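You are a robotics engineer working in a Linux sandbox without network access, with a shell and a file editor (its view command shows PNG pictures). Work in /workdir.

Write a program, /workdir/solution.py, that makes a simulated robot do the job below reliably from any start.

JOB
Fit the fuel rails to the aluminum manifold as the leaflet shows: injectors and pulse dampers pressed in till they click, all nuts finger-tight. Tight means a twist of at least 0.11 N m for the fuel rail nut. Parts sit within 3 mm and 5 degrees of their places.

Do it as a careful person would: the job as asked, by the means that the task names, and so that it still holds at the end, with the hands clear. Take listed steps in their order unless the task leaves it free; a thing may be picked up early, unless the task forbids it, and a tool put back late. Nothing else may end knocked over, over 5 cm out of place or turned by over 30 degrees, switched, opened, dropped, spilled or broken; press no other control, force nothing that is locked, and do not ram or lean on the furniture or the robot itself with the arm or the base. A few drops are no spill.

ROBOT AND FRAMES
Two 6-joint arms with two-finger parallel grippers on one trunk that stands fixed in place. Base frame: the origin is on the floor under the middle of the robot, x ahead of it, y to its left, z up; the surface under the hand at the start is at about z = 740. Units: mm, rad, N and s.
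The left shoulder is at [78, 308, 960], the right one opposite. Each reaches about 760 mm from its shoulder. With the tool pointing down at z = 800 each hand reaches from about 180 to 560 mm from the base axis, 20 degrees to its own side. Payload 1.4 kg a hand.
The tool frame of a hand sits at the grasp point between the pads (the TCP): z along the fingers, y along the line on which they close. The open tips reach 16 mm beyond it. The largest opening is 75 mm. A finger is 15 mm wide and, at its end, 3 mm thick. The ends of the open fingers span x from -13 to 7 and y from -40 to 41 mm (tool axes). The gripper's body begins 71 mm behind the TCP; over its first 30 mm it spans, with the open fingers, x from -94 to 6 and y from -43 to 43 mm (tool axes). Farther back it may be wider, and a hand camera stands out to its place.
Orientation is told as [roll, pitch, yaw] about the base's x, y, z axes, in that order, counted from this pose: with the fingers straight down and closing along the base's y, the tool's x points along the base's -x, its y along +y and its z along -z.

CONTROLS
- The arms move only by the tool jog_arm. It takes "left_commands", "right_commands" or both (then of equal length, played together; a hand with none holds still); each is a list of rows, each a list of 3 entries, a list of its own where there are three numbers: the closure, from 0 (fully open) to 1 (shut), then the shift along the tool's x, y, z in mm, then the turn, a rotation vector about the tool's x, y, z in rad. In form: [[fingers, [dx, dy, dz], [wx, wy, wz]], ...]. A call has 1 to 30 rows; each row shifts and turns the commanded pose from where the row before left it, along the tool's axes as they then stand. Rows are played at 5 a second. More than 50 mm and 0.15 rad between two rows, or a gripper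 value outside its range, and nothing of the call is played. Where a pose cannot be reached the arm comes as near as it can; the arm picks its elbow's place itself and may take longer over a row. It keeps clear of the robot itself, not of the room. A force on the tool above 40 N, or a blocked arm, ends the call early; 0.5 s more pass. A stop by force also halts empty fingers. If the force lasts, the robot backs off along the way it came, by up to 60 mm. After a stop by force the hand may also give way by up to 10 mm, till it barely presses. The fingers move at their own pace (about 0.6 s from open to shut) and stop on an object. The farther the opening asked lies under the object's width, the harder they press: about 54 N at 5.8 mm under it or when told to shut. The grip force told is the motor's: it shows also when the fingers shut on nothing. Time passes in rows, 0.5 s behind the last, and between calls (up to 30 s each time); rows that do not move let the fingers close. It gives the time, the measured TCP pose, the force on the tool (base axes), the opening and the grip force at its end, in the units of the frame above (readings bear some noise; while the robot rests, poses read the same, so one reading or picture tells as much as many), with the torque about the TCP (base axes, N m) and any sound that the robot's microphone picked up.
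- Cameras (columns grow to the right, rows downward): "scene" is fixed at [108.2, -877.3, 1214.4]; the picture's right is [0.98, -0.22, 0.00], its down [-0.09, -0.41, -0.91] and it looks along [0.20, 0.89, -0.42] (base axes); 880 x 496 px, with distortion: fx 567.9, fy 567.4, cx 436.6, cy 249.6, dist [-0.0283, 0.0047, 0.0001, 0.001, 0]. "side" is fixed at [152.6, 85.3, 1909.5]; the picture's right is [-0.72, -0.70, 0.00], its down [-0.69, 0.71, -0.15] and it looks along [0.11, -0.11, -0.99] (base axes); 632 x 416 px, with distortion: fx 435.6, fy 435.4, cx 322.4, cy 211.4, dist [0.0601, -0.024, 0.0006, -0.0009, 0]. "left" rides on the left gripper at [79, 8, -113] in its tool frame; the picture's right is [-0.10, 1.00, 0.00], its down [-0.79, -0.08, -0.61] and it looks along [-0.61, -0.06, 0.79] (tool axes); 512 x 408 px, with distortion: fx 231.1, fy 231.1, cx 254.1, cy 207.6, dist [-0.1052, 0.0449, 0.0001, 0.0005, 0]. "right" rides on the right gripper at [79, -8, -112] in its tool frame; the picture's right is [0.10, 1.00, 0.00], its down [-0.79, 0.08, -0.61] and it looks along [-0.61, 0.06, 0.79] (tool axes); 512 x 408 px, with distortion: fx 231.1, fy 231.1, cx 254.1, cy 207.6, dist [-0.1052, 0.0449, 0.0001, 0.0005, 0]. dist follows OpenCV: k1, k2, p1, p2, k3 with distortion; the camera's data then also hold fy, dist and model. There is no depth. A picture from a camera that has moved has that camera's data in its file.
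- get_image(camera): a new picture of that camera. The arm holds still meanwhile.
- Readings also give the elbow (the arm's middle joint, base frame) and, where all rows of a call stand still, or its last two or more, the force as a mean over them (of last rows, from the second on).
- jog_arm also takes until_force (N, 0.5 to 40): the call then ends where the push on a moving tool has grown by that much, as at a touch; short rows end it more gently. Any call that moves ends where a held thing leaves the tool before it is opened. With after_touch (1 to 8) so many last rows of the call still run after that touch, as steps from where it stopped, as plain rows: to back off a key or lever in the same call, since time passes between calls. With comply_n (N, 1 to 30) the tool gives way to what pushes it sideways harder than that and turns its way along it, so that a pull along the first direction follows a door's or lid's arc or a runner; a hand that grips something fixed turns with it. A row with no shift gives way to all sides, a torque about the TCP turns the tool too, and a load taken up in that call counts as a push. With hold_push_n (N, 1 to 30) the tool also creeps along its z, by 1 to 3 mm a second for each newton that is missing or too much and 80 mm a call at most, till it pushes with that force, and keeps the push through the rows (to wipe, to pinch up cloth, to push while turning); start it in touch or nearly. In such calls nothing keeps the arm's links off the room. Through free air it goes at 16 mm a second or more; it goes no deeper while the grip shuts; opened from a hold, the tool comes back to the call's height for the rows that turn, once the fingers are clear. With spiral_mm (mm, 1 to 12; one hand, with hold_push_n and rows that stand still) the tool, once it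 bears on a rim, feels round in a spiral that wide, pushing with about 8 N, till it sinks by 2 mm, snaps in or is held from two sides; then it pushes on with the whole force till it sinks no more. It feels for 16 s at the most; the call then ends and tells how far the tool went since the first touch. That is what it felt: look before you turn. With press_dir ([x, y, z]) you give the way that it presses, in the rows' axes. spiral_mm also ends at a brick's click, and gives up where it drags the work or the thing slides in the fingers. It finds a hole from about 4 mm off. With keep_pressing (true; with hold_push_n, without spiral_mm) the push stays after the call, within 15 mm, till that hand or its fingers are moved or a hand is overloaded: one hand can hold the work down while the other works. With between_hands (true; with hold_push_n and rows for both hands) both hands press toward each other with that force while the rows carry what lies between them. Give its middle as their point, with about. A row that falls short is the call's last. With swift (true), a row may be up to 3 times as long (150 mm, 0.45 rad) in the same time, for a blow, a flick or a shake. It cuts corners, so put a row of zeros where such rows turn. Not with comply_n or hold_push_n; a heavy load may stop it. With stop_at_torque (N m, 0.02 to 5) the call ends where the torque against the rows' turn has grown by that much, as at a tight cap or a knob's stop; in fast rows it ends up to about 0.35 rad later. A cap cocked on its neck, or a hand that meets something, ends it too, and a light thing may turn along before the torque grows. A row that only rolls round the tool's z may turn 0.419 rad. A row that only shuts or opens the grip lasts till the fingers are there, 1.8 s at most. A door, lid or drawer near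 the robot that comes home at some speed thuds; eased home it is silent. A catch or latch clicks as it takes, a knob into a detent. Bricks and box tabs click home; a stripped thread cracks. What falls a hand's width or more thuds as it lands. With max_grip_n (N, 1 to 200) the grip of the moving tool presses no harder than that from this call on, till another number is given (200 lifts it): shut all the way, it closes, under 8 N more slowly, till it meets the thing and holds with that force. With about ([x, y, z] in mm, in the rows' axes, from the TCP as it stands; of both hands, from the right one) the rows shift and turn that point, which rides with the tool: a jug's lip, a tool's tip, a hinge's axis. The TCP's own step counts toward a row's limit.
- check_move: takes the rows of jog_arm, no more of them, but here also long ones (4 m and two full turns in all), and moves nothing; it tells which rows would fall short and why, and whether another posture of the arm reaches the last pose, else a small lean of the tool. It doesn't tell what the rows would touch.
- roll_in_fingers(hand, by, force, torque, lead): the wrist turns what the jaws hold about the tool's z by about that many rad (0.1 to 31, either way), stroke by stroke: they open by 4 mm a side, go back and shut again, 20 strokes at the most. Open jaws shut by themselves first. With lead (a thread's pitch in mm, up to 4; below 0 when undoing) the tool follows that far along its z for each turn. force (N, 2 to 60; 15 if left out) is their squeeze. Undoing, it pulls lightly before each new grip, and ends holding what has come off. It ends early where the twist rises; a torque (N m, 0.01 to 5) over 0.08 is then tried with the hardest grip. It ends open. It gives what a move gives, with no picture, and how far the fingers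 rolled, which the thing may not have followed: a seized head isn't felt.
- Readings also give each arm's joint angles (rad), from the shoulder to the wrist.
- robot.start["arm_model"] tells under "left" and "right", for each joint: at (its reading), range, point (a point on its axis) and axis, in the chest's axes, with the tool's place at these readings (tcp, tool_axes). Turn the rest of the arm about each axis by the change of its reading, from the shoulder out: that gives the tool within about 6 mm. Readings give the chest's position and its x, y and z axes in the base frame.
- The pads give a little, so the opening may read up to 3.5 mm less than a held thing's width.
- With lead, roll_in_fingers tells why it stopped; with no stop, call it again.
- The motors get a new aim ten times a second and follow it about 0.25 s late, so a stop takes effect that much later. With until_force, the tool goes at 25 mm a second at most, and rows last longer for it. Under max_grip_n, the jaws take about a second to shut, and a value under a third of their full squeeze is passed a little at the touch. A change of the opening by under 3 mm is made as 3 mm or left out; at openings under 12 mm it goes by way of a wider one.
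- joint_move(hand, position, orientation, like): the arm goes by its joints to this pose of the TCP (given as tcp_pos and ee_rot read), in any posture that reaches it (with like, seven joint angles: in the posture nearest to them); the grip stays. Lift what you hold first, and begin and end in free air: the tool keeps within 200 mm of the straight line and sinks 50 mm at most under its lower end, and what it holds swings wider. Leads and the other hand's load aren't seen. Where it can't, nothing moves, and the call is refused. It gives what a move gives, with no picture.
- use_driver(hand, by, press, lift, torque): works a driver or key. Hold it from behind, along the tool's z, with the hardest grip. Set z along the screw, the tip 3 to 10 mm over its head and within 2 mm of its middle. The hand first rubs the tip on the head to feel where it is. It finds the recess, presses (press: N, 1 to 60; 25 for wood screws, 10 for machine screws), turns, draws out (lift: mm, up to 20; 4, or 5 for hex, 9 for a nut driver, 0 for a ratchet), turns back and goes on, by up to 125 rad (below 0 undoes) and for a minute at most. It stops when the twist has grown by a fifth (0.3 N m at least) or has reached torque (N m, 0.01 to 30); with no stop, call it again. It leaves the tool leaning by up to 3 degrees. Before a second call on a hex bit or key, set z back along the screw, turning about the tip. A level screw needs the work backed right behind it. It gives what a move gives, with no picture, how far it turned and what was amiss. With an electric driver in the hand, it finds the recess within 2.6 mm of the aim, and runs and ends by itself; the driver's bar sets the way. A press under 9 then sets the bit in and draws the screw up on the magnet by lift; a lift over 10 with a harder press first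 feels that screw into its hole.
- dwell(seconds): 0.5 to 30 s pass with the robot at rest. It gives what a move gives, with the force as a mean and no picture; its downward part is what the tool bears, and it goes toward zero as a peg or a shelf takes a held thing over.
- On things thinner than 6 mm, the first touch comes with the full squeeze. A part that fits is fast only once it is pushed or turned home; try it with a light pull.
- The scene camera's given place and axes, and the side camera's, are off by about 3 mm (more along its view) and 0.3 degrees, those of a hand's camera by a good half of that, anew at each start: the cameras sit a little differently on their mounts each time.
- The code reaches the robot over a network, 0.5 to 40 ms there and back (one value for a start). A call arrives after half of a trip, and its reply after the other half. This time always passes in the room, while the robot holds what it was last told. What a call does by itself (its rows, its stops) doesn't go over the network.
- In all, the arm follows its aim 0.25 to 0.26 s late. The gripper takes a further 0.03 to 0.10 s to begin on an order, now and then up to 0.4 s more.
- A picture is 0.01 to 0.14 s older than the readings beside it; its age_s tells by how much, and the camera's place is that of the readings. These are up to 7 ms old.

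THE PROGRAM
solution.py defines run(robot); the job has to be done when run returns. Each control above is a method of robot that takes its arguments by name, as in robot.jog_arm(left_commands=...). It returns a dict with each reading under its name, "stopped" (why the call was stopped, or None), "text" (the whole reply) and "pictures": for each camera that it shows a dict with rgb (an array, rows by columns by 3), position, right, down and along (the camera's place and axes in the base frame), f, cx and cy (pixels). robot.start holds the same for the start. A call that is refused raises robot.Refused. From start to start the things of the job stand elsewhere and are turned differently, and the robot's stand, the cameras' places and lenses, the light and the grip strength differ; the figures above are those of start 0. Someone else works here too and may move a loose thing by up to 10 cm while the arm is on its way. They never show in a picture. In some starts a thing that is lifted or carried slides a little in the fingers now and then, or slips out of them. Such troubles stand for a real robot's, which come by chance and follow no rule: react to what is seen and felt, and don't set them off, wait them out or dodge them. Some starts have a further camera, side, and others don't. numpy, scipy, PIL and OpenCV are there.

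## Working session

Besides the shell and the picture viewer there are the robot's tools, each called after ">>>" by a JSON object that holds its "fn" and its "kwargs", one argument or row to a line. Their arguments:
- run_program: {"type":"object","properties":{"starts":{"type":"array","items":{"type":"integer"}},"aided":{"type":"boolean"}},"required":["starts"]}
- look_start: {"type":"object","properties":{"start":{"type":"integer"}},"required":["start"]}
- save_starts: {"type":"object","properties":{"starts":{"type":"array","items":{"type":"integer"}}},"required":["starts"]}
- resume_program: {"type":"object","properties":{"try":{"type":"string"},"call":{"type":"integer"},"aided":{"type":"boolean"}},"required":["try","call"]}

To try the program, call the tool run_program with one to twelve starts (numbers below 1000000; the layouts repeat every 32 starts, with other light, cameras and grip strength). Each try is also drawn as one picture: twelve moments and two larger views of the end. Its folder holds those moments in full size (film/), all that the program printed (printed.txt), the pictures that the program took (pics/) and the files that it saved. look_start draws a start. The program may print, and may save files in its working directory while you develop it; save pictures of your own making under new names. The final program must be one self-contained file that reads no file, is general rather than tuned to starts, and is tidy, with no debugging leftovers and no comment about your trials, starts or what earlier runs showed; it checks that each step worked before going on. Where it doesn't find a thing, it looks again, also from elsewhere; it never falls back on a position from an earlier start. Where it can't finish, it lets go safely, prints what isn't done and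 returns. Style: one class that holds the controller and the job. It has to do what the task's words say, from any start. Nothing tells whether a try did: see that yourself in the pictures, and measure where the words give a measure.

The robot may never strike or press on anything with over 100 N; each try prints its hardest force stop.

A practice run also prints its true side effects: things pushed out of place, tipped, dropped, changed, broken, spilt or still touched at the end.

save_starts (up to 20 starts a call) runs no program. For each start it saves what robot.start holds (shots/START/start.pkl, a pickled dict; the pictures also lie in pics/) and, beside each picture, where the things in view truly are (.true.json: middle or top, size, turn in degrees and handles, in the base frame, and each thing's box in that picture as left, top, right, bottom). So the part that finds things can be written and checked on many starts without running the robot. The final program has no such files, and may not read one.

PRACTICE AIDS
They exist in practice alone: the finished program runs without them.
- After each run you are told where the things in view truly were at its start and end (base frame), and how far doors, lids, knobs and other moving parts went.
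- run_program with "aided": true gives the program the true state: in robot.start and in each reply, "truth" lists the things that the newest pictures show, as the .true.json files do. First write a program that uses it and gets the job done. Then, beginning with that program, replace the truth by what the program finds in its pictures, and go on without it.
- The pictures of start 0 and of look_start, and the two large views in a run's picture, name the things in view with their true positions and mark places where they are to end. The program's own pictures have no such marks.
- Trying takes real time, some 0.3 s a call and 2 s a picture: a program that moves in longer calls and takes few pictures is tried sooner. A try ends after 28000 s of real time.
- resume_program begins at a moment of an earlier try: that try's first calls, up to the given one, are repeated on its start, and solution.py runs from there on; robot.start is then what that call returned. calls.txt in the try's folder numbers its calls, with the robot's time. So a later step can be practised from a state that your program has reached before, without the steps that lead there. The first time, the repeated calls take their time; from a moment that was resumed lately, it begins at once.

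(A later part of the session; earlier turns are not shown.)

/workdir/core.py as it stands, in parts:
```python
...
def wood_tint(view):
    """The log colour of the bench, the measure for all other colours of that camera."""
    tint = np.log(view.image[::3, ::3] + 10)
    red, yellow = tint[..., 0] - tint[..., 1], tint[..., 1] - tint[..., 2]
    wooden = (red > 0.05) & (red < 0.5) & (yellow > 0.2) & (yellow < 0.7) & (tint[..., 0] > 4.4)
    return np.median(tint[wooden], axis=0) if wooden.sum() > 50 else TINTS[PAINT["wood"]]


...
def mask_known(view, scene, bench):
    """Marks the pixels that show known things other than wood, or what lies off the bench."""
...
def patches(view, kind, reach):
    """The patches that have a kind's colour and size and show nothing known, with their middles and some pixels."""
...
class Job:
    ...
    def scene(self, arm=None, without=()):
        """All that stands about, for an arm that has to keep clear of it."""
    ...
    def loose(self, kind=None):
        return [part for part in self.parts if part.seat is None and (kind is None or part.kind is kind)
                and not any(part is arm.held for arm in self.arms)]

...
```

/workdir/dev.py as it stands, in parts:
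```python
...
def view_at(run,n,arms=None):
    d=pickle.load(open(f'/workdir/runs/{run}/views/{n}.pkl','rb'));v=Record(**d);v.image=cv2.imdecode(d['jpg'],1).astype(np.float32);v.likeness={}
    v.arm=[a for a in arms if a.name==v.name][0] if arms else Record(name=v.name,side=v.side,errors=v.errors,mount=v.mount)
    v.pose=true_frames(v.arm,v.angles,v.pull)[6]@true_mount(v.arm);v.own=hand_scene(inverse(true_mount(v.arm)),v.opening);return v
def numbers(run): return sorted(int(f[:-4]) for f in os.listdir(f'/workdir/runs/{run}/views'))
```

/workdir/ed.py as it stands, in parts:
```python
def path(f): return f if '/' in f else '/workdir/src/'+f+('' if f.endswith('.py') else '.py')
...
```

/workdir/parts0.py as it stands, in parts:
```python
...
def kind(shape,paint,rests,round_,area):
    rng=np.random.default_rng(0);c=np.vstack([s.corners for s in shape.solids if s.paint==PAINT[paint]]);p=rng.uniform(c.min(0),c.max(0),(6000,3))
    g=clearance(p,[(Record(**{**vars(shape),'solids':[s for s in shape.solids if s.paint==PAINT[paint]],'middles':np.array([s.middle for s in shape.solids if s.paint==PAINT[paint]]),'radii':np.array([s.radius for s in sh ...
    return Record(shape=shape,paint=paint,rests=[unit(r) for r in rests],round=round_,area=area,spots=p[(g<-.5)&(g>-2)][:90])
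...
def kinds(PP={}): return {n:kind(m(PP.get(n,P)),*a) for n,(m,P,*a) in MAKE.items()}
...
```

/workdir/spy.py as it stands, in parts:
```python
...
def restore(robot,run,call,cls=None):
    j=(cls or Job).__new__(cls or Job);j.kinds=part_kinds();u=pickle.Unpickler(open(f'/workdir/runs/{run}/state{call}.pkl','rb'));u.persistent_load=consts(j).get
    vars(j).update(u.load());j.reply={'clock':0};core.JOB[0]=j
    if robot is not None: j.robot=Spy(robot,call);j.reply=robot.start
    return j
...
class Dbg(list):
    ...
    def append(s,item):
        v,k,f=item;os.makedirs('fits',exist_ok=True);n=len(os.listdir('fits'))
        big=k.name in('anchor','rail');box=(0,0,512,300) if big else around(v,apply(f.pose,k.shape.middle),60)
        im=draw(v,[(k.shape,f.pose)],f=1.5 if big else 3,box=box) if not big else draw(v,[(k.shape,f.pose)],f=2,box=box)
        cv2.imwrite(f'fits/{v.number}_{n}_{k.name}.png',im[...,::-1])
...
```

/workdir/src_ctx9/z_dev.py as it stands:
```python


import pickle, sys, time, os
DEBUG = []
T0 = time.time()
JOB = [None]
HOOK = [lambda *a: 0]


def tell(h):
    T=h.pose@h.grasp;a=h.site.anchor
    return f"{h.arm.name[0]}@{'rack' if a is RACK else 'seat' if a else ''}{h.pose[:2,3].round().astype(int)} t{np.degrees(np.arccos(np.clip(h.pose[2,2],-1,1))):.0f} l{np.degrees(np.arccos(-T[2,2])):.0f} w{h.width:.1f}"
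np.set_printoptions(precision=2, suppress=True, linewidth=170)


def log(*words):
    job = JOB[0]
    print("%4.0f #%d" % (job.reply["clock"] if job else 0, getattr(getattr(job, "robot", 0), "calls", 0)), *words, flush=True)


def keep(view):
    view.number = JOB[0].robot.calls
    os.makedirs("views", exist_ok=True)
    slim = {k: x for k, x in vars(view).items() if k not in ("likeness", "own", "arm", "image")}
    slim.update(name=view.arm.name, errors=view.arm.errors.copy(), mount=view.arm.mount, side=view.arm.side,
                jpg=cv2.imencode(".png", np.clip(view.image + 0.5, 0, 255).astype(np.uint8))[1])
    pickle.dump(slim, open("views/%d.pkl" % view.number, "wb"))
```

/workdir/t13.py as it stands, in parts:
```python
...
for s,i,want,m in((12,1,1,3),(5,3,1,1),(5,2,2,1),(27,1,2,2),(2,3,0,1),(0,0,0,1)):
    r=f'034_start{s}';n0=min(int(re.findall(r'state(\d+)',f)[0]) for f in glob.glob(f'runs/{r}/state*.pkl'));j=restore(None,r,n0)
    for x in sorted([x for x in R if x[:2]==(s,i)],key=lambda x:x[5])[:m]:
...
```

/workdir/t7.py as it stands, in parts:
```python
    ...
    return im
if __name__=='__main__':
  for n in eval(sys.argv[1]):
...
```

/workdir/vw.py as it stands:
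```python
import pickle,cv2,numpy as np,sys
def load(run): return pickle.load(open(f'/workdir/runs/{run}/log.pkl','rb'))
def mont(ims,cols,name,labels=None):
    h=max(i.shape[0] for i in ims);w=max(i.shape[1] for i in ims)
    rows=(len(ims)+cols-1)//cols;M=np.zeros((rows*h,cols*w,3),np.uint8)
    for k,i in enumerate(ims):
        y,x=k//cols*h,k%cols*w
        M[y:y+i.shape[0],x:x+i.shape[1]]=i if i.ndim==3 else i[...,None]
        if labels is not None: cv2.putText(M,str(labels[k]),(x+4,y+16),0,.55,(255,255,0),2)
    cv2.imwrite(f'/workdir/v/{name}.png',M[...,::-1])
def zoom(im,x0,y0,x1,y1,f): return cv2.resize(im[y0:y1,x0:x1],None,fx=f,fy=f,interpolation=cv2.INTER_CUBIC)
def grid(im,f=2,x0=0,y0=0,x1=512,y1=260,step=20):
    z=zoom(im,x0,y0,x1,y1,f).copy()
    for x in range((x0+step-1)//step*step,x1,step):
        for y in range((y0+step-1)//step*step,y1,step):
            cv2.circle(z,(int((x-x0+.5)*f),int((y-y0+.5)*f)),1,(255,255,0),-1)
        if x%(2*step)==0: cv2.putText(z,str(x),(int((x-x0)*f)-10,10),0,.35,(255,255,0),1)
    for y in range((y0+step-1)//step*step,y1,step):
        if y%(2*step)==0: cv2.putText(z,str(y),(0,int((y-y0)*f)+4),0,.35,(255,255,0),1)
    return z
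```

```bash
cd /workdir && cat src/e_finder.py src/c_vision.py
```

```text
# ---------------------------------------------------------------------------
# Finding: patches of a part's colour give guesses, which the outline then tests
# ---------------------------------------------------------------------------

def wood_tint(view):
    """The log colour of the bench, the measure for all other colours of that camera."""
    tint = np.log(view.image[::3, ::3] + 10)
    red, yellow = tint[..., 0] - tint[..., 1], tint[..., 1] - tint[..., 2]
    wooden = (red > 0.05) & (red < 0.5) & (yellow > 0.2) & (yellow < 0.7) & (tint[..., 0] > 4.4)
    return np.median(tint[wooden], axis=0) if wooden.sum() > 50 else TINTS[PAINT["wood"]]


def likeness(view, paint):
    """For each pixel, from 0 to 1, how well it matches a paint."""
    if paint not in view.likeness:
        tint = np.log(view.image + 10) - view.wood.astype(np.float32)
        red, yellow, light = tint[..., 0] - tint[..., 1], tint[..., 1] - tint[..., 2], tint.mean(2)
        if paint in ("black", "hole"):
            around = cv2.morphologyEx(light, cv2.MORPH_CLOSE, np.ones((55, 55), np.uint8))
            margin = np.minimum((-0.3 - light) / 0.3, (around - light - 0.3) / 0.3)
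            if paint == "black":
                warmth = (view.image[..., 0] + 3) / (view.image[..., 2] + 3) / np.exp(view.wood[0] - view.wood[2])
                margin = np.minimum.reduce([margin - 0.7 * np.clip((warmth - 0.6) / 0.25, 0, 1), (1.12 - warmth) / 0.2,
                                            (red + 0.45) / 0.1])
        else:
            margin = {"teal": (-0.45 - red) / 0.3, "red": (red - 0.42) / 0.25,
                      "brass": np.minimum((yellow - 0.24 + 0.1 * np.minimum(light + 0.5, 0)) / 0.2, (0.45 - red) / 0.1),
                      "paper": np.minimum((-0.25 - red - yellow) / 0.15, (light + 0.05) / 0.2)}[paint]
        view.likeness[paint] = np.clip(0.5 + margin, 0, 1).astype(np.float32)
    return view.likeness[paint]


def mask_known(view, scene, bench):
    """Marks the pixels that show known things other than wood, or what lies off the bench."""
    columns, rows = np.meshgrid(np.arange(0, view.size[0] + 3, 4.0), np.arange(0, view.size[1] + 3, 4.0))
    eye, spots = view.pose[:3, 3], on_level(view, np.c_[columns.ravel(), rows.ravel()] + 1.5, BENCH + 12)
    known = bench_margin(bench, spots) < -10
    known[~known] = cast(eye, unit(spots[~known] - eye), [*scene, *in_sight(view)])[1] != PAINT["wood"]
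    known = np.kron(known.reshape(rows.shape), np.ones((4, 4))).astype(np.uint8)
    view.known = cv2.dilate(known, np.ones((5, 5), np.uint8))[:view.size[1], :view.size[0]] > 0


def patches(view, kind, reach):
    """The patches that have a kind's colour and size and show nothing known, with their middles and some pixels."""
    mask = ((likeness(view, kind.paint) > 0.5) & ~view.known).astype(np.uint8)
    count, labels, stats, middles = cv2.connectedComponentsWithStats(cv2.morphologyEx(mask, cv2.MORPH_OPEN, np.ones((3, 3))))
    found = []
    for k in range(1, count):
        spot = on_level(view, middles[k], BENCH + 18)[0]
        distance = np.linalg.norm(spot - view.pose[:3, 3])
        area = stats[k, cv2.CC_STAT_AREA] * (distance / view.focal[0]) ** 2
        if distance < reach and 0.35 * kind.area < area < 9 * kind.area:
            pixels = np.argwhere(labels == k)[:, ::-1]
            found.append(Record(middle=middles[k], spot=spot, area=area, scale=view.focal[0] / distance, box=stats[k, :4],
                                pixels=pixels[np.random.default_rng(0).permutation(len(pixels))[:50]]))
    return found


def touches(view, part, patch):
    """Whether a known part accounts for a good share of a patch."""
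    pixels = project(view, apply(part.pose, part.kind.shape.points[::7]))
    return (np.linalg.norm(pixels[:, None] - patch.pixels, axis=2).min(0) < 5 * patch.scale).mean() > 0.3


def bench_margin(bench, points):
    """How far inside the edges of the bench these points lie; bench is the pose in which the manifold first stood."""
    x, y, _ = np.moveaxis(apply(inverse(bench), points), -1, 0)
    return np.minimum(np.minimum(x + 250, 480 - x), 640 - np.abs(y))


def bench_cells(bench, pitch=25, height=24.0):
    """Points over all of the bench that lies before the arms."""
    cells = np.array([(x, y, BENCH + height) for x in range(150, 770, pitch) for y in range(-600, 601, pitch)])
    return cells[bench_margin(bench, cells) > 15]


def set_down(kind, T, spot):
    """The pose of a part that is turned as T, with its middle over a spot and its lowest point on that level."""
    return shift(spot - np.r_[apply(T, kind.shape.middle)[:2], apply(T, kind.shape.corners)[:, 2].min()]) @ T


def climb(merit, poses, spread, count=80, scales=(1, 0.4, 0.15)):
    """From these poses, random level steps (x, y, heading) towards the highest merit; gives it and its pose."""
    random = np.random.default_rng(0)
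    for scale in scales:
        steps = scale * random.normal(0, spread, (count, 3))
        moved = poses[random.integers(len(poses), size=count)]
        moved[:, :3, :3] = spin(2, steps[:, 2])[:, :3, :3] @ moved[:, :3, :3]
        moved[:, :2, 3] += steps[:, :2]
        poses = np.r_[poses, moved]
        marks = merit(poses)
        poses, count = poses[np.argsort(-marks)[:max(5, count // 100)]], min(count, 500)
    return marks.max(), poses[0]


def showing(view, paint, pixels, unknown=0.3):
    return np.where(inside(view, pixels), sample(likeness(view, paint), pixels), unknown)


def paint_shown(view, kind, T, scene):
    """The share of a part that nothing else hides, and how well its paint shows where it should."""
    spots = apply(T, kind.spots)
    spots = spots[shown(view, spots, scene)]
    bare = cast(view.pose[:3, 3], unit(spots - view.pose[:3, 3]), [(kind.shape, T)])[1] == PAINT[kind.paint]
    bare |= bare.sum() < 6
    return len(spots) / len(kind.spots), showing(view, kind.paint, project(view, spots[None, bare])).mean() if len(spots) else 0.0


def contrast(views, paint, inner, outer):
    """A merit of poses: how much better their inner points show a paint than their outer points."""
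    points, weights = np.vstack([inner, outer]), np.r_[np.ones(len(inner)), -np.ones(len(outer))] / len(inner)
    return lambda poses: np.mean([showing(view, paint, project(view, apply_all(poses, points))) @ weights
                                  for view in views], axis=0)


def guesses(view, kind, patch, rests, most=4):
    """These resting poses, turned and shifted so that the part's colour and a patch best cover each other."""
    grain = 1.4 * np.sqrt(kind.area / len(kind.spots)) * patch.scale + 0.5
    evidence = np.where(view.known, np.float32(0.6), likeness(view, kind.paint))
    centre = kind.spots.mean(0)

    def overlap(poses):
        pixels = project(view, apply_all(poses, kind.spots - centre)).astype(np.float32)
        gaps = ((pixels ** 2).sum(2)[..., None] - 2 * pixels @ patch.pixels.T).min(1) + (patch.pixels ** 2).sum(1)
        return np.where(inside(view, pixels), sample(evidence, pixels), 0.6).mean(1) * (1 / (1 + gaps / grain ** 2)).mean(1)

    found = []
    for T in np.array(rests) @ shift(centre):
        T[:2, 3] = 0
        upright = kind.round and abs(T[2, 2]) > 0.9
        poses = shift(on_level(view, patch.middle, T[2, 3])[0] * [1, 1, 0]) @ SPINS[:1 if upright else None] @ T
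        marks = overlap(poses)
        spread = np.sqrt(kind.spots.var(0).sum()) * (0.6 if kind.name == "rail" else 0.2)
        peaks = [k for k in np.argsort(-marks) if marks[k] >= max(marks[k - 1], marks[(k + 1) % len(marks)])]
        found += [climb(overlap, poses[k:k + 1], (spread, spread, 0.15)) for k in peaks[:3]]
    found.sort(key=lambda item: -item[0])
    return [T @ shift(-centre) for mark, T in found[:most] if mark > max(0.3, 0.75 * found[0][0])]


def misfit(view, pixels, scene):
    """How much of the pixels' colours is left over once each paint gets a colour of its own, shaded by its slope."""
    _, paint, _, normal = cast(view.pose[:3, 3], rays_of(view, pixels), [*scene, *in_sight(view)])
    tint = np.log(sample(view.image, pixels[None])[0] + 10) @ np.linalg.cholesky(TINT_METRIC + GREY / 0.2 ** 2)
    left = 0.0
    for index in np.unique(paint):
        rows = paint == index
        usual = (TINTS[index] - TINTS[PAINT["wood"]] + view.wood) @ np.linalg.cholesky(TINT_METRIC + GREY / 0.2 ** 2)
        A = np.vstack([np.c_[np.ones(rows.sum()), normal[rows] - normal[rows].mean(0)], np.eye(4) * 2])
        b = np.vstack([tint[rows] - usual, np.zeros((4, 3))])
        left += np.log1p(((A @ np.linalg.lstsq(A, b, rcond=None)[0] - b) ** 2).sum(1)).sum()
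    return left / len(pixels)


def best_rest(view, patch, tries, scene):
    """Fits each try (a kind and a resting pose) and gives the fit that explains the patch best, or None."""
    fits = []
    for kind, T in tries:
        found = fit([view], kind.shape, T, resting_prior(T), scene, (round(2 + 3 * patch.scale), 4, 3, 2), most=200)
        found.visible, painted = paint_shown(view, kind, found.pose, scene)
        if found.visible > 0.25 and found.count > 8:
            found.kind, found.merit = kind, found.score * painted
            fits.append(found)
    if not fits:
        return None
    corners = np.vstack([patch.pixels, *[project(view, apply(f.pose, f.kind.shape.corners)) for f in fits]])
    low, high = np.maximum(corners.min(0) - 3, 0), np.minimum(corners.max(0) + 3, view.size - 1)
    step = max(1.0, np.sqrt(np.prod(high - low) / 2500))
    window = np.stack(np.meshgrid(*[np.arange(a, b, step) for a, b in zip(low, high)]), -1).reshape(-1, 2)
    for found in fits:
        found.misfit = misfit(view, window, [(found.kind.shape, found.pose), *scene])
        up = found.pose[2, 2]
        found.misfit += (found.kind.paint == "brass") * (0.05 if up < -0.8 else 0.02 if up < 0.8 else 0.0)
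    fits.sort(key=lambda found: found.misfit - 0.6 * found.merit)
    fits[0].rivals = fits[1:]
    return fits[0]


def spot_manifold(view):
    """A rough pose of the manifold: where the picture, seen from above, shows a grey top with six dark ports."""
    xs, ys = np.arange(200, 800, 4.0), np.arange(-400, 400, 4.0)
    grid = np.stack([*np.meshgrid(xs, ys, indexing="ij"), np.full((len(xs), len(ys)), BENCH + PORT_TOP)], -1)
    tint = np.log(sample(view.image, project(view, grid)) + 10)
    light, warmth = tint.mean(2), np.clip(tint[..., 0] - tint[..., 2], 0, 0.4)
    patch, found = np.stack(np.meshgrid(*[np.arange(-34, 35) * 4.0] * 2, indexing="ij"), -1), []
    for yaw in np.radians(np.arange(-48, 49, 6)):
        x, y = np.moveaxis(np.abs(patch @ turn(yaw * Z)[:2, :2]), -1, 0)
        top = (x < 41) & (y < 128)
        ports = (np.abs(x - 20) < 14) & ((y < 27) | (np.abs(y - 90) < 27))

        def mean(image, mask):
            return cv2.filter2D(image, -1, (mask / mask.sum()).astype(np.float32))

        spread = np.sqrt(np.maximum(mean(light ** 2, top) - mean(light, top) ** 2, 0) + 0.01)
        marks = (mean(light, top & ~ports) - mean(light, ports)) / (2 * spread) - 1.5 * mean(warmth, top)
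        i, j = np.unravel_index(marks.argmax(), marks.shape)
        found.append((marks[i, j], shift(xs[i], ys[j], BENCH) @ turn(yaw * Z)))
    return max(found, key=lambda item: item[0])[1]


def find_board(views, board, manifold):
    """The pose of a board, by its dark holes; None where it isn't seen."""
    T = manifold @ shift(*board.usual, 0)
    views = sorted(views, key=lambda view: -well_placed(view.pose, apply(T, board.shape.corners)).sum())[:5]
    ring = SPINS[::6, :3, 0]
    inner, outer = (np.vstack([(x, y, board.height) + share * r * ring for x, y, r in board.holes]) for share in (0.5, 1.6))
    mark, T = climb(contrast(views, "hole", inner, outer), T[None], (35, 35, 0.06), 9000, (1, 0.15, 0.08, 0.04))
    found = fit(views, board.shape, T, stiffness([5, 5, 0.01], [1e-4, 1e-4, 0.05]), reaches=(4, 3, 2))
    log("board", round(mark, 2), round(found.score, 2), (inverse(manifold) @ found.pose)[:3, 3], round(heading(found.pose[:3, 0]), 3))
    return levelled(found.pose) if mark > 0.15 else None


def resting_prior(T, across=6.0):
    """What is known of a part that rests: its height and tilt well, its place and heading roughly."""
    return stiffness([across, across, 1.2], [0.025, 0.025, 0.3])


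def levelled(T, height=BENCH):
    return shift(T[0, 3], T[1, 3], height) @ turn(heading(T[:3, 0]) * Z)


def refine_arm(arm, manifold, free=(3.0, 3.0, 0.01)):
    """Estimates an arm's errors from its sightings of the manifold; gives each sighting's miss in mm.

    The manifold's x, y and yaw are estimated along, within the spreads that free gives.
    """
    angles, pulls, seen, roots = (np.array([getattr(s, name) for s in arm.sightings])
                                  for name in ("angles", "pull", "seen", "root"))

    def misses(x):
        cameras = true_frames(arm, angles, pulls, x[:-3])[:, 6] @ true_mount(arm, x[:-3])
        here = cameras @ seen
        there = nudged(manifold, np.r_[x[-3:-1], 0, 0, 0, x[-1]])
        turns = Rotation.from_matrix(here[:, :3, :3] @ there[:3, :3].T).as_rotvec()
        return np.c_[here[:, :3, 3] - there[:3, 3], turns]

    spread, mean = np.r_[ARM_SPREAD, free], np.r_[arm.expected, 0, 0, 0]
    spread[24:30] = arm.mount_spread
    x = np.r_[arm.errors, 0, 0, 0]
    for tolerance in (100, 10, 4, 4):
        miss = np.einsum("nij,nj->ni", roots, misses(x))
        weight = 1 / np.sqrt(1 + (miss ** 2).sum(1, keepdims=True) / tolerance ** 2)
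        J = np.array([((np.einsum("nij,nj->ni", roots, misses(x + 1e-3 * step)) - miss) * weight).ravel() * 1e3
                      for step in np.diag(spread)]).T
        x -= spread * np.linalg.solve(J.T @ J + np.eye(len(x)), J.T @ (miss * weight).ravel() + (x - mean) / spread)
    arm.errors = x[:-3]
    return np.linalg.norm(misses(x) * [1, 1, 1, 150, 150, 150], axis=1)

# ---------------------------------------------------------------------------
# Seeing: bodies are fitted to pictures by their painted outlines
# ---------------------------------------------------------------------------

TINTS = np.log(np.array(list(PAINTS.values())) + 10.0)
GREY = np.full((3, 3), 1 / 3)
TINT_METRIC = GREY / 0.55 ** 2 + (np.eye(3) - GREY) / 0.13 ** 2


def view_of(picture):
    """A picture with its camera; the pose's axes are right, down and along."""
    u, _, v = np.linalg.svd(np.array([picture["right"], picture["down"], picture["along"]], float).T)
    return Record(image=cv2.GaussianBlur(picture["rgb"].astype(np.float32), (0, 0), 0.6),
                  pose=pose(u @ v, picture["position"]), dist=np.array(picture.get("dist", np.zeros(5)), float),
                  focal=np.array([picture["f"], picture.get("fy", picture["f"])]),
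                  centre=np.array([picture["cx"], picture["cy"]]), size=np.array(picture["rgb"].shape[1::-1]),
                  own=[], likeness={}, wood=TINTS[PAINT["wood"]])


def project(view, points):
    """Pixels of points; those behind or far beside the camera land far outside the picture."""
    local = apply(inverse(view.pose), points)
    x, y = np.moveaxis(local[..., :2] / np.maximum(local[..., 2:], 1e-3), -1, 0)
    r = np.minimum(x * x + y * y, 3.0)
    k1, k2, p1, p2, k3 = view.dist
    gain = 1 + r * (k1 + r * (k2 + r * k3))
    xy = np.where(r < 3.0, x * y, 0)
    warped = np.stack([x * gain + 2 * p1 * xy + p2 * (r + 2 * np.minimum(x * x, 3)),
                       y * gain + 2 * p2 * xy + p1 * (r + 2 * np.minimum(y * y, 3))], -1)
    return np.clip(warped * view.focal + view.centre, -2e4, 2e4)


def rays_of(view, pixels):
    K = np.array([[view.focal[0], 0, view.centre[0]], [0, view.focal[1], view.centre[1]], [0, 0, 1]])
    flat = cv2.undistortPointsIter(np.asarray(pixels, float).reshape(-1, 1, 2), K, view.dist, None, None,
                                   (cv2.TERM_CRITERIA_COUNT, 12, 0)).reshape(-1, 2)
    return unit(np.c_[flat, np.ones(len(flat))] @ view.pose[:3, :3].T)


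def on_level(view, pixels, height):
    """Where the pixels' rays cross a level plane."""
    rays = rays_of(view, pixels)
    return view.pose[:3, 3] + rays * (height - view.pose[2, 3]) / np.minimum(rays[:, 2:], -1e-3)


def inside(view, pixels, border=2.0):
    return ((pixels > border) & (pixels < view.size - 1 - border)).all(-1)


def sample(image, pixels):
    pixels = pixels.astype(np.float32)
    return cv2.remap(image, pixels[..., 0], pixels[..., 1], cv2.INTER_LINEAR, borderMode=cv2.BORDER_REPLICATE)


def in_sight(view):
    """What rides with the camera, as part of a scene."""
    return [(shape, view.pose @ T) for shape, T in view.own]


def shown(view, points, scene):
    """Which of these points the view shows, with nothing of the scene before them."""
    rays = points - view.pose[:3, 3]
    depth = cast(view.pose[:3, 3], unit(rays), [*scene, *in_sight(view)])[0]
    return inside(view, project(view, points)) & (depth > np.linalg.norm(rays, axis=1) - 1)


def well_placed(cameras, points):
    """For any array of poses of a hand's camera, which points lie near it, well below it and beside its fingers."""
    local = apply_all(np.linalg.inv(cameras), points)
    x, y = np.moveaxis(local[..., :2] / np.maximum(local[..., 2:], 1e-3), -1, 0)
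    distance = np.linalg.norm(local, axis=-1)
    steep = cameras[..., None, 2, 3] - points[:, 2] > 0.62 * distance
    return (np.abs(x) < 1.0) & (y > -0.78) & (y < np.clip(np.abs(x) - 0.5, -0.12, 0.4)) & (distance < 380) & steep


def outline(view, shape, T, scene=(), most=700):
    """The visible points of a body where its paint meets another, with the colour step expected there."""
    eye = view.pose[:3, 3]
    facing = np.einsum("nkj,nj->nk", shape.normals, apply(inverse(T), eye) - shape.points) > 0
    rows = np.flatnonzero(facing[:, 0] != facing[:, 1])
    rows = rows[inside(view, project(view, apply(T, shape.points[rows])))]
    rows = rows[np.linspace(0, len(rows) - 1, min(len(rows), 3 * most)).astype(int)]
    points = apply(T, shape.points[rows])
    distance = np.linalg.norm(points - eye, axis=1)
    across = np.cross(shape.tangents[rows] @ T[:3, :3].T, unit(points - eye))
    front = distance - 6 / np.maximum(np.linalg.norm(across, axis=1), 0.3)
    outward = unit(across)
    outward *= np.sign((outward * (shape.normals[rows].sum(1) @ T[:3, :3].T)).sum(1))[:, None]
    step = outward * (0.9 * distance / view.focal[0])[:, None]
    depth, paint, owner, _ = cast(eye, unit(np.vstack([points - step, points + step]) - eye),
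                                  [(shape, T), *scene, *in_sight(view)])
    n = len(rows)
    pixels = project(view, points)
    span = np.linalg.norm(project(view, points + 0.1 * shape.tangents[rows] @ T[:3, :3].T) - pixels, axis=1) * 10
    keep = ((owner[:n] == 0) & (paint[:n] == shape.paints[rows]) & (depth[:n] > front)
            & (depth[n:] > front) & (np.abs(TINTS[paint[n:]] - TINTS[paint[:n]]).max(1) > 0.25))
    keep = np.flatnonzero(keep)
    keep = keep[np.linspace(0, len(keep) - 1, min(len(keep), most)).astype(int)]
    expected = TINTS[paint[n:][keep]] - TINTS[paint[:n][keep]]
    filters = expected @ TINT_METRIC
    filters /= (filters * expected).sum(1, keepdims=True)
    return Record(rows=rows[keep], points=shape.points[rows[keep]], outward=outward[keep] @ T[:3, :3],
                  filters=filters, weights=np.minimum(shape.lengths[rows] * span / 2.5, 1.0)[keep])


def find_edges(view, edge, T, reach):
    """For each outline point the nearest strong colour step across it: its offset in pixels and its strength."""
    points = apply(T, edge.points)
    pixels = project(view, points)
    normal = unit(project(view, points + 0.1 * edge.outward @ T[:3, :3].T) - pixels)
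    pitch = 0.5 if reach <= 6 else 1.0
    along = np.arange(-reach - 1.5, reach + 1.51, pitch)
    profile = sample(view.image, pixels[:, None] + normal[:, None] * along[:, None]) + 10
    level = (profile / profile.mean(1, keepdims=True) * edge.filters[:, None]).sum(2)
    width = int(2 / pitch)
    rise = level[:, width:] - level[:, :-width]
    offsets = (along[width:] + along[:-width]) / 2
    left, mid, right = rise[:, :-2], rise[:, 1:-1], rise[:, 2:]
    merit = np.where((mid >= left) & (mid > right), np.minimum(mid, 0.7), 0)
    merit = merit * np.exp(-0.5 * (offsets[1:-1] / (0.75 * reach)) ** 2)
    rows, best = np.arange(len(merit)), merit.argmax(1)
    a, b, c = left[rows, best], mid[rows, best], right[rows, best]
    offset = offsets[1:-1][best] + pitch * np.clip((c - a) / np.maximum(2 * (2 * b - a - c), 1e-6), -0.5, 0.5)
    strength = np.clip((b - 0.1) / 0.25, 0, 1) * (merit[rows, best] > 0)
    return Record(normal=normal, target=pixels + normal * offset[:, None], offset=offset, strength=strength)


def slopes(view, points, normal, centre):
    """How far the points move along their normals, in pixels, as the body is nudged about centre."""
    pixels = project(view, points)
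    by_shift = np.stack([((project(view, points + 0.05 * e) - pixels) * normal).sum(1) for e in (X, Y, Z)], 1) * 20
    return np.c_[by_shift, np.cross(points - centre, by_shift)]


def stiffness(sigma_shift, sigma_turn, axes=np.eye(3)):
    """The information matrix of a pose known to these spreads along and about the given axes."""
    A = np.kron(np.eye(2), axes)
    return A @ np.diag(1 / np.r_[np.ones(3) * sigma_shift, np.ones(3) * sigma_turn] ** 2) @ A.T


def pivoted(prior, lever):
    """The same knowledge of a pose, given about a point that lies at lever from the pose's origin."""
    carry = np.block([[np.eye(3), np.cross(lever, np.eye(3))], [np.zeros((3, 3)), np.eye(3)]])
    return carry.T @ prior @ carry


def fit(views, shape, T, prior, scene=(), reaches=(8, 5, 3, 2), mean=None, most=500):
    """Moves a body from T till its outline lies on the pictures' edges; prior ties it to mean.

    The score is the share of the visible outline that is found within about a pixel.
    """
    mean = T if mean is None else mean
    seen = np.zeros((6, 6))
    for reach in reaches:
        edges = [(view, outline(view, shape, T, scene, most)) for view in views]
        edges = [(view, edge, find_edges(view, edge, T, reach)) for view, edge in edges if len(edge.points) > 3]
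        if not edges:
            return Record(pose=T, score=0.0, count=0.0, seen=seen, scores=[])
        for scale in (reach / 2, reach / 3, reach / 4):
            seen, pull, shares = np.zeros((6, 6)), np.zeros(6), []
            for view, edge, found in edges:
                points = apply(T, edge.points)
                miss = ((found.target - project(view, points)) * found.normal).sum(1)
                J = slopes(view, points, found.normal, T[:3, 3])
                weight = edge.weights * found.strength / (1 + (miss / scale) ** 2) ** 2 / (2 * scale) ** 2
                seen += J.T @ (J * weight[:, None])
                pull += J.T @ (weight * miss)
                shares.append((edge.weights @ (found.strength * np.exp(-0.5 * (miss / 0.9) ** 2)), edge.weights.sum()))
            T = nudged(T, np.linalg.solve(seen + prior, pull - prior @ difference(T, mean)))
    matched, count = np.sum(shares, axis=0)
    return Record(pose=T, score=matched / count, count=count, seen=seen, scores=[m / c for m, c in shares])
```

```bash
cd /workdir && cat dev.py spy.py src/z_dev.py ed.py; ls runs | tail -15; ls runs/037_start3 | head; ls runs/037_start3/* | wc -l; cat t24.py
```

```text
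import subprocess,pickle,sys,time,os
exec(open('/workdir/build.py').read())
from core import *
from vw import *
np.set_printoptions(precision=2,suppress=True,linewidth=170)
def draw(view,items,scene=(),f=2,box=None,col=(255,255,0),raw=None):
    x0,y0,x1,y1=box or (0,0,*view.size)
    im=zoom(np.clip(view.image if raw is None else raw,0,255).astype(np.uint8),x0,y0,x1,y1,f).copy()
    for k,(shape,T) in enumerate(items):
        e=outline(view,shape,T,[*scene,*[it for j,it in enumerate(items) if j!=k]],3000)
        for u in (project(view,apply(T,e.points))-[x0,y0]+.5)*f-.5:
            cv2.circle(im,(int(u[0]*16),int(u[1]*16)),8,col,-1,cv2.LINE_AA,4)
    return im
def around(view,P,r):
    u=project(view,P);x=int(np.clip(u[0]-r,0,view.size[0]-2*r));y=int(np.clip(u[1]-r,0,view.size[1]-2*r));return (x,y,x+2*r,y+2*r)
def motions(B,alt):
    DP=np.zeros((len(alt),len(B.points),3))
    for i,s in enumerate(B.solids):
        m=np.flatnonzero(B.owners==i)
        if not len(m): continue
        a,b=s.edges[:,0],s.edges[:,1];t=np.clip(((B.points[m][:,None]-a)*(b-a)).sum(2)/((b-a)**2).sum(1),0,1)
        j=np.linalg.norm(a+t[...,None]*(b-a)-B.points[m][:,None],axis=2).argmin(1);t=t[np.arange(len(m)),j][:,None]
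        for k,S in enumerate(alt):
            c=S[i].corners
            if c.shape==s.corners.shape and np.allclose(c,s.corners): continue
            d=lambda p:c[np.linalg.norm(p[:,None]-c,axis=2).argmin(1)]-p
            DP[k,m]=np.clip(((1-t)*d(a[j])+t*d(b[j]))/.05,-3,3)
    return DP
def calibrate(make,P,free,groups,iters=5,reaches=(4,3,2,2,2),sig=2.0,verbose=True):
    """groups: list of Record(views,pose,prior,scene); refines shape parameters and each group's pose."""
    P=dict(P);P00=dict(P)
    for g in groups: g.mean=getattr(g,'mean',g.pose)
    for it in range(iters):
        reach=reaches[min(it,len(reaches)-1)];B=make(P);alt=[make({**P,k:P[k]+.05}).solids for k in free];n=len(free)
        DP=motions(B,alt)
        H=np.eye(n)/sig**2;b=-np.array([P[k]-P00[k] for k in free])/sig**2;sc=[]
        for g in groups:
            r=fit(g.views,B,g.pose,g.prior,getattr(g,'scene',()),reaches=(reach,reach),mean=g.mean,most=1200);g.pose=r.pose;g.score=r.score;sc.append(r.score)
            A=np.zeros((6+n,6+n));c=np.zeros(6+n);A[:6,:6]=g.prior;c[:6]=-g.prior@difference(g.pose,g.mean)
            for v in g.views:
                e=outline(v,B,g.pose,getattr(g,'scene',()),1200)
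                if len(e.rows)<4: continue
                f=find_edges(v,e,g.pose,reach);J=slopes(v,apply(g.pose,e.points),f.normal,g.pose[:3,3]);own=B.owners[e.rows]
                Js=np.einsum('nj,knj->nk',J[:,:3]@g.pose[:3,:3],DP[:,e.rows])
                J=np.c_[J,Js];w=e.weights*f.strength/(1+(f.offset/(reach/3))**2)**2
                A+=J.T@(J*w[:,None]);c+=J.T@(w*f.offset)
            K=A[6:,:6]@np.linalg.inv(A[:6,:6]);H+=A[6:,6:]-K@A[:6,6:];b+=c[6:]-K@c[:6]
        d=np.linalg.solve(H,b)*1.3
        for k,x in zip(free,d): P[k]+=x
        if verbose: print('score',round(np.mean(sc),3),'step',round(np.abs(d).max(),2))
    sd=np.sqrt(np.diag(np.linalg.inv(H)))
    print(' '.join(f'{k}={P[k]:.2f}({s:.2f})' for k,s in zip(free,sd)))
    return P
def views_of(run,f='views.pkl'):
    arms,man,V=pickle.load(open(f'/workdir/runs/{run}/{f}','rb'))
    for v in V:
        v.image=v.image.astype(np.float32);v.likeness={};v.arm=[a for a in arms if a.name==v.name][0]
        v.pose=true_frames(v.arm,v.angles,v.pull)[6]@true_mount(v.arm);v.own=hand_scene(inverse(true_mount(v.arm)),getattr(v,'opening',75))
    return arms,man,V
def u8(v,g=1): return np.clip(v.image*g,0,255).astype(np.uint8)
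def view_at(run,n,arms=None):
    d=pickle.load(open(f'/workdir/runs/{run}/views/{n}.pkl','rb'));v=Record(**d);v.image=cv2.imdecode(d['jpg'],1).astype(np.float32);v.likeness={}
    v.arm=[a for a in arms if a.name==v.name][0] if arms else Record(name=v.name,side=v.side,errors=v.errors,mount=v.mount)
    v.pose=true_frames(v.arm,v.angles,v.pull)[6]@true_mount(v.arm);v.own=hand_scene(inverse(true_mount(v.arm)),v.opening);return v
def numbers(run): return sorted(int(f[:-4]) for f in os.listdir(f'/workdir/runs/{run}/views'))
from dev import *
import core,os,traceback,re
cv2.setNumThreads(1)
STD=re.compile(r'^(clock|left_|right_|chest|left joints allow|right joints allow)|joints allow a turn')
END=[time.time()+900]
class Spy:
    def __init__(s,robot,calls=0): s.robot=robot;s.start=robot.start;s.Refused=robot.Refused;s.calls=calls;s.truth=robot.start.get('truth')
    def __getattr__(s,name):
        def f(**k):
            s.calls+=1
            if time.time()>END[0]: raise KeyboardInterrupt
            try: r=getattr(s.robot,name)(**k)
            except s.Refused as e: core.log('REFUSED',name,e);raise
            if r.get('truth'): s.truth=r['truth']
            t=' / '.join(l for l in r['text'].split('\n') if l.strip() and not STD.search(l))
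            t=re.sub(r"( / )?stops so far: \d+( / )?","",t)
            if name!="get_image" and t: core.log(name,r['stopped'],'>>',t[:420])
            return r
        return f
class P(pickle.Pickler):
    def persistent_id(s,o): return s.ids.get(id(o))
def consts(j): return {**{'kind'+n:k for n,k in j.kinds.items()},'RACK':RACK,'TRAY':TRAY}
def checkpoint(j,tag=''):
    with open(f'state{j.robot.calls}.pkl','wb') as f:
        p=P(f);p.ids={id(o):n for n,o in consts(j).items()};p.dump({k:v for k,v in vars(j).items() if k not in('robot','kinds','reply')})
    core.log('CHECKPOINT',j.robot.calls,tag)
def restore(robot,run,call,cls=None):
    j=(cls or Job).__new__(cls or Job);j.kinds=part_kinds();u=pickle.Unpickler(open(f'/workdir/runs/{run}/state{call}.pkl','rb'));u.persistent_load=consts(j).get
    vars(j).update(u.load());j.reply={'clock':0};core.JOB[0]=j
    if robot is not None: j.robot=Spy(robot,call);j.reply=robot.start
    return j
def start_no(): return int(re.findall(r'start(\d+)',os.getcwd())[-1])
class Dbg(list):
    "saves each fit as a small picture instead of keeping it"
    def append(s,item):
        v,k,f=item;os.makedirs('fits',exist_ok=True);n=len(os.listdir('fits'))
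        big=k.name in('anchor','rail');box=(0,0,512,300) if big else around(v,apply(f.pose,k.shape.middle),60)
        im=draw(v,[(k.shape,f.pose)],f=1.5 if big else 3,box=box) if not big else draw(v,[(k.shape,f.pose)],f=2,box=box)
        cv2.imwrite(f'fits/{v.number}_{n}_{k.name}.png',im[...,::-1])
def truth(j,name,cam='scene'):
    j.robot.get_image(camera=cam)
    return [t for t in j.robot.truth if name in t['name']]


import pickle, sys, time, os
DEBUG = []
T0 = time.time()
JOB = [None]
HOOK = [lambda *a: 0] * 2


def tell(h):
    T=h.pose@h.grasp;a=h.site.anchor
    return f"{h.arm.name[0]}@{'rack' if a is RACK else 'seat' if a else ''}{h.pose[:2,3].round().astype(int)} t{np.degrees(np.arccos(np.clip(h.pose[2,2],-1,1))):.0f} l{np.degrees(np.arccos(-T[2,2])):.0f} w{h.width:.1f}"
np.set_printoptions(precision=2, suppress=True, linewidth=170)


def log(*words):
    job = JOB[0]
    print("%4.0f #%d" % (job.reply["clock"] if job else 0, getattr(getattr(job, "robot", 0), "calls", 0)), *words, flush=True)


def keep(view):
    view.number = JOB[0].robot.calls
    os.makedirs("views", exist_ok=True)
    slim = {k: x for k, x in vars(view).items() if k not in ("likeness", "own", "arm", "image")}
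    slim.update(name=view.arm.name, errors=view.arm.errors.copy(), mount=view.arm.mount, side=view.arm.side,
                jpg=cv2.imencode(".png", np.clip(view.image + 0.5, 0, 255).astype(np.uint8))[1])
    pickle.dump(slim, open("views/%d.pkl" % view.number, "wb"))
def path(f): return f if '/' in f else '/workdir/src/'+f+('' if f.endswith('.py') else '.py')
def sub(f,a,b):
    f=path(f);s=open(f).read();assert s.count(a)==1,(s.count(a),a);open(f,'w').write(s.replace(a,b))
def between(f,a,b,new):
    "replace from the start of a up to (not including) b"
    f=path(f);s=open(f).read();assert s.count(a)==1,(s.count(a),a);i=s.index(a);j=s.index(b,i+len(a)) if b else len(s);open(f,'w').write(s[:i]+new+s[j:])
A,B,C,D,E,F,G,H='a_geometry b_arm c_vision d_parts e_finder f_plan g_job h_hand'.split()
036_start5
036_start8
036_start9
037_start14
037_start16
037_start17
037_start20
037_start21
037_start25
037_start27
037_start28
037_start3
037_start30
037_start31
037_start7
calls.txt
film
film.png
fits
out.txt
pics
printed.txt
solution.py
state107.pkl
state86.pkl
230
from spy import *
import glob
K=part_kinds()['nut'];SH=[PALM,*FINGER_SHAPES]*2+[s for _,s in LINK_SHAPES]
def load(run,f):
    d=pickle.load(open(f,'rb'));V=[]
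    for n,P,own in d['views']:
        v=view_at(run,n);v.pose=P;v.own=list(zip(SH,own));v.wood=wood_tint(v);V.append(v)
    return d,V
def err(d,V,T):
    U=shift(*((d['bench'][:2,3]/50).round()*50),740)@inverse(d['manifold'])@inverse(d['move'])@T;c=apply(U,K.shape.middle)
    t=min((t for t in d['truth'] if 'nut' in t['name']),key=lambda t:np.linalg.norm(c-t['centre']))
    ah=unit((T-V[0].pose)[:3,3]*[1,1,0]);return np.array([ah,np.cross(Z,ah),Z])@(c-t['centre']),t['tilt']
def scan(aside,T,ray,scene,shape):
    axes=np.array([ray,unit(np.cross(Z,ray)),np.cross(ray,unit(np.cross(Z,ray)))]).T
    prior=stiffness([2,1.2,1.2],0.02,axes);out=[]
    for d in np.arange(-8,9,2.):
        f=fit([aside],shape,shift(d*ray)@T,prior,scene,(3,2,2),most=200);share,painted=paint_shown(aside,K,f.pose,scene)
        a=ray@(f.pose-T)[:3,3];out.append((f.score*np.sqrt(f.count)*painted*np.exp(-(a/12)**2),a,f.score,f.count,painted))
    return max(out)
R=[]
for run in sorted(os.path.basename(p) for p in glob.glob('runs/036_start*')):
    fs=sorted(glob.glob(f'runs/{run}/sight*.pkl'),key=lambda f:int(re.findall(r'sight(\d+)',f)[0]));last=None
    for f in fs:
        d,V=load(run,f)
        if len(V)==1: last=d;continue
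        tool=V[0].pose@inverse(d['mount']);T=tool@inverse(last['grasp']);e1,tilt=err(d,V,T)
        if tilt>20: continue
        e2,_=err(d,V,tool@inverse(d['grasp']));ray=unit((T-V[0].pose)[:3,3]);scene=[(MANIFOLD,d['move']@d['manifold'])]
        b=scan(V[1],T,ray,scene,K.shape);e3,_=err(d,V,shift(b[1]*ray)@T)
        print(run[9:],V[1].number,e1,e2,e3,np.array(b));R.append([e1,e2,e3])
R=np.array(R);print(np.median(R,0),np.median(abs(R-np.median(R,0)),0)*1.48,R.std(0))
```

```bash
cd /workdir && cat > t25.py <<'EOF'
from spy import *
import glob,multiprocessing as mp
core.log=lambda *a:0
def cls(t): return 0 if t<30 else 1 if t>150 else 2
def one(run):
    st=sorted(int(re.findall(r'state(\d+)',f)[0]) for f in glob.glob(f'runs/{run}/state*.pkl'))
    j=restore(None,run,st[0]);R=[];j.parts=[p for p in j.parts if p.kind.paint!='brass']
    last=None
    for n in numbers(run):
        f=f'runs/{run}/truth{n}.pkl'
        if not os.path.exists(f): continue
        d=pickle.load(open(f,'rb'))
        if d['held']: continue
        v=view_at(run,n);v.wood=wood_tint(v)
        j.manifold=d['manifold'];j.boards=[(b,T) for (b,_),T in zip(j.boards,d['boards'])]
        mask_known(v,j.scene(without=j.loose()),j.bench)
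        for p in patches(v,j.kinds['nut'],380):
            T=[t for t in d['truth'] or [] if ('nut' in t['name'] or 'damper' in t['name']) and np.linalg.norm((p.spot+d['off']-t['centre'])[:2])<25 and t['centre'][2]<790]
            if len(T)!=1: continue
            t=T[0];R.append(dict(run=run,n=n,patch=p,t=t,off=d['off'],manifold=j.manifold,boards=d['boards'],st=st[0]))
    return R
if __name__=='__main__':
    runs=sorted(os.path.basename(p) for p in glob.glob('runs/037_start*'))
    R=sum(mp.Pool(2).map(one,runs),[]);pickle.dump(R,open('brass37.pkl','wb'))
    import collections
    print(len(R),collections.Counter((r['t']['name'][-6:],cls(r['t']['tilt']),r['patch'].scale>1.1) for r in R));print(R[0]['t'])
EOF
time python3 t25.py; grep -n "def mont" -A12 vw.py
```

```text
510 Counter({('il nut', 0, np.False_): 306, ('il nut', 0, np.True_): 104, ('il nut', 2, np.True_): 77, ('il nut', 1, np.True_): 13, ('il nut', 2, np.False_): 8, ('damper', 2, np.True_): 2})
{'name': 'fuel rail nut', 'centre': [613.0, -315.0, 745.0], 'size': [16.0, 16.0, 11.0], 'yaw': 169.0, 'tilt': 0, 'foot_top_z': [740.0, 751.0]}
3:def mont(ims,cols,name,labels=None):
4-    h=max(i.shape[0] for i in ims);w=max(i.shape[1] for i in ims)
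5-    rows=(len(ims)+cols-1)//cols;M=np.zeros((rows*h,cols*w,3),np.uint8)
6-    for k,i in enumerate(ims):
7-        y,x=k//cols*h,k%cols*w
8-        M[y:y+i.shape[0],x:x+i.shape[1]]=i if i.ndim==3 else i[...,None]
9-        if labels is not None: cv2.putText(M,str(labels[k]),(x+4,y+16),0,.55,(255,255,0),2)
10-    cv2.imwrite(f'/workdir/v/{name}.png',M[...,::-1])
11-def zoom(im,x0,y0,x1,y1,f): return cv2.resize(im[y0:y1,x0:x1],None,fx=f,fy=f,interpolation=cv2.INTER_CUBIC)
12-def grid(im,f=2,x0=0,y0=0,x1=512,y1=260,step=20):
13-    z=zoom(im,x0,y0,x1,y1,f).copy()
14-    for x in range((x0+step-1)//step*step,x1,step):
15-        for y in range((y0+step-1)//step*step,y1,step):
real	0m21.352s
user	0m36.971s
sys	0m0.754s
```

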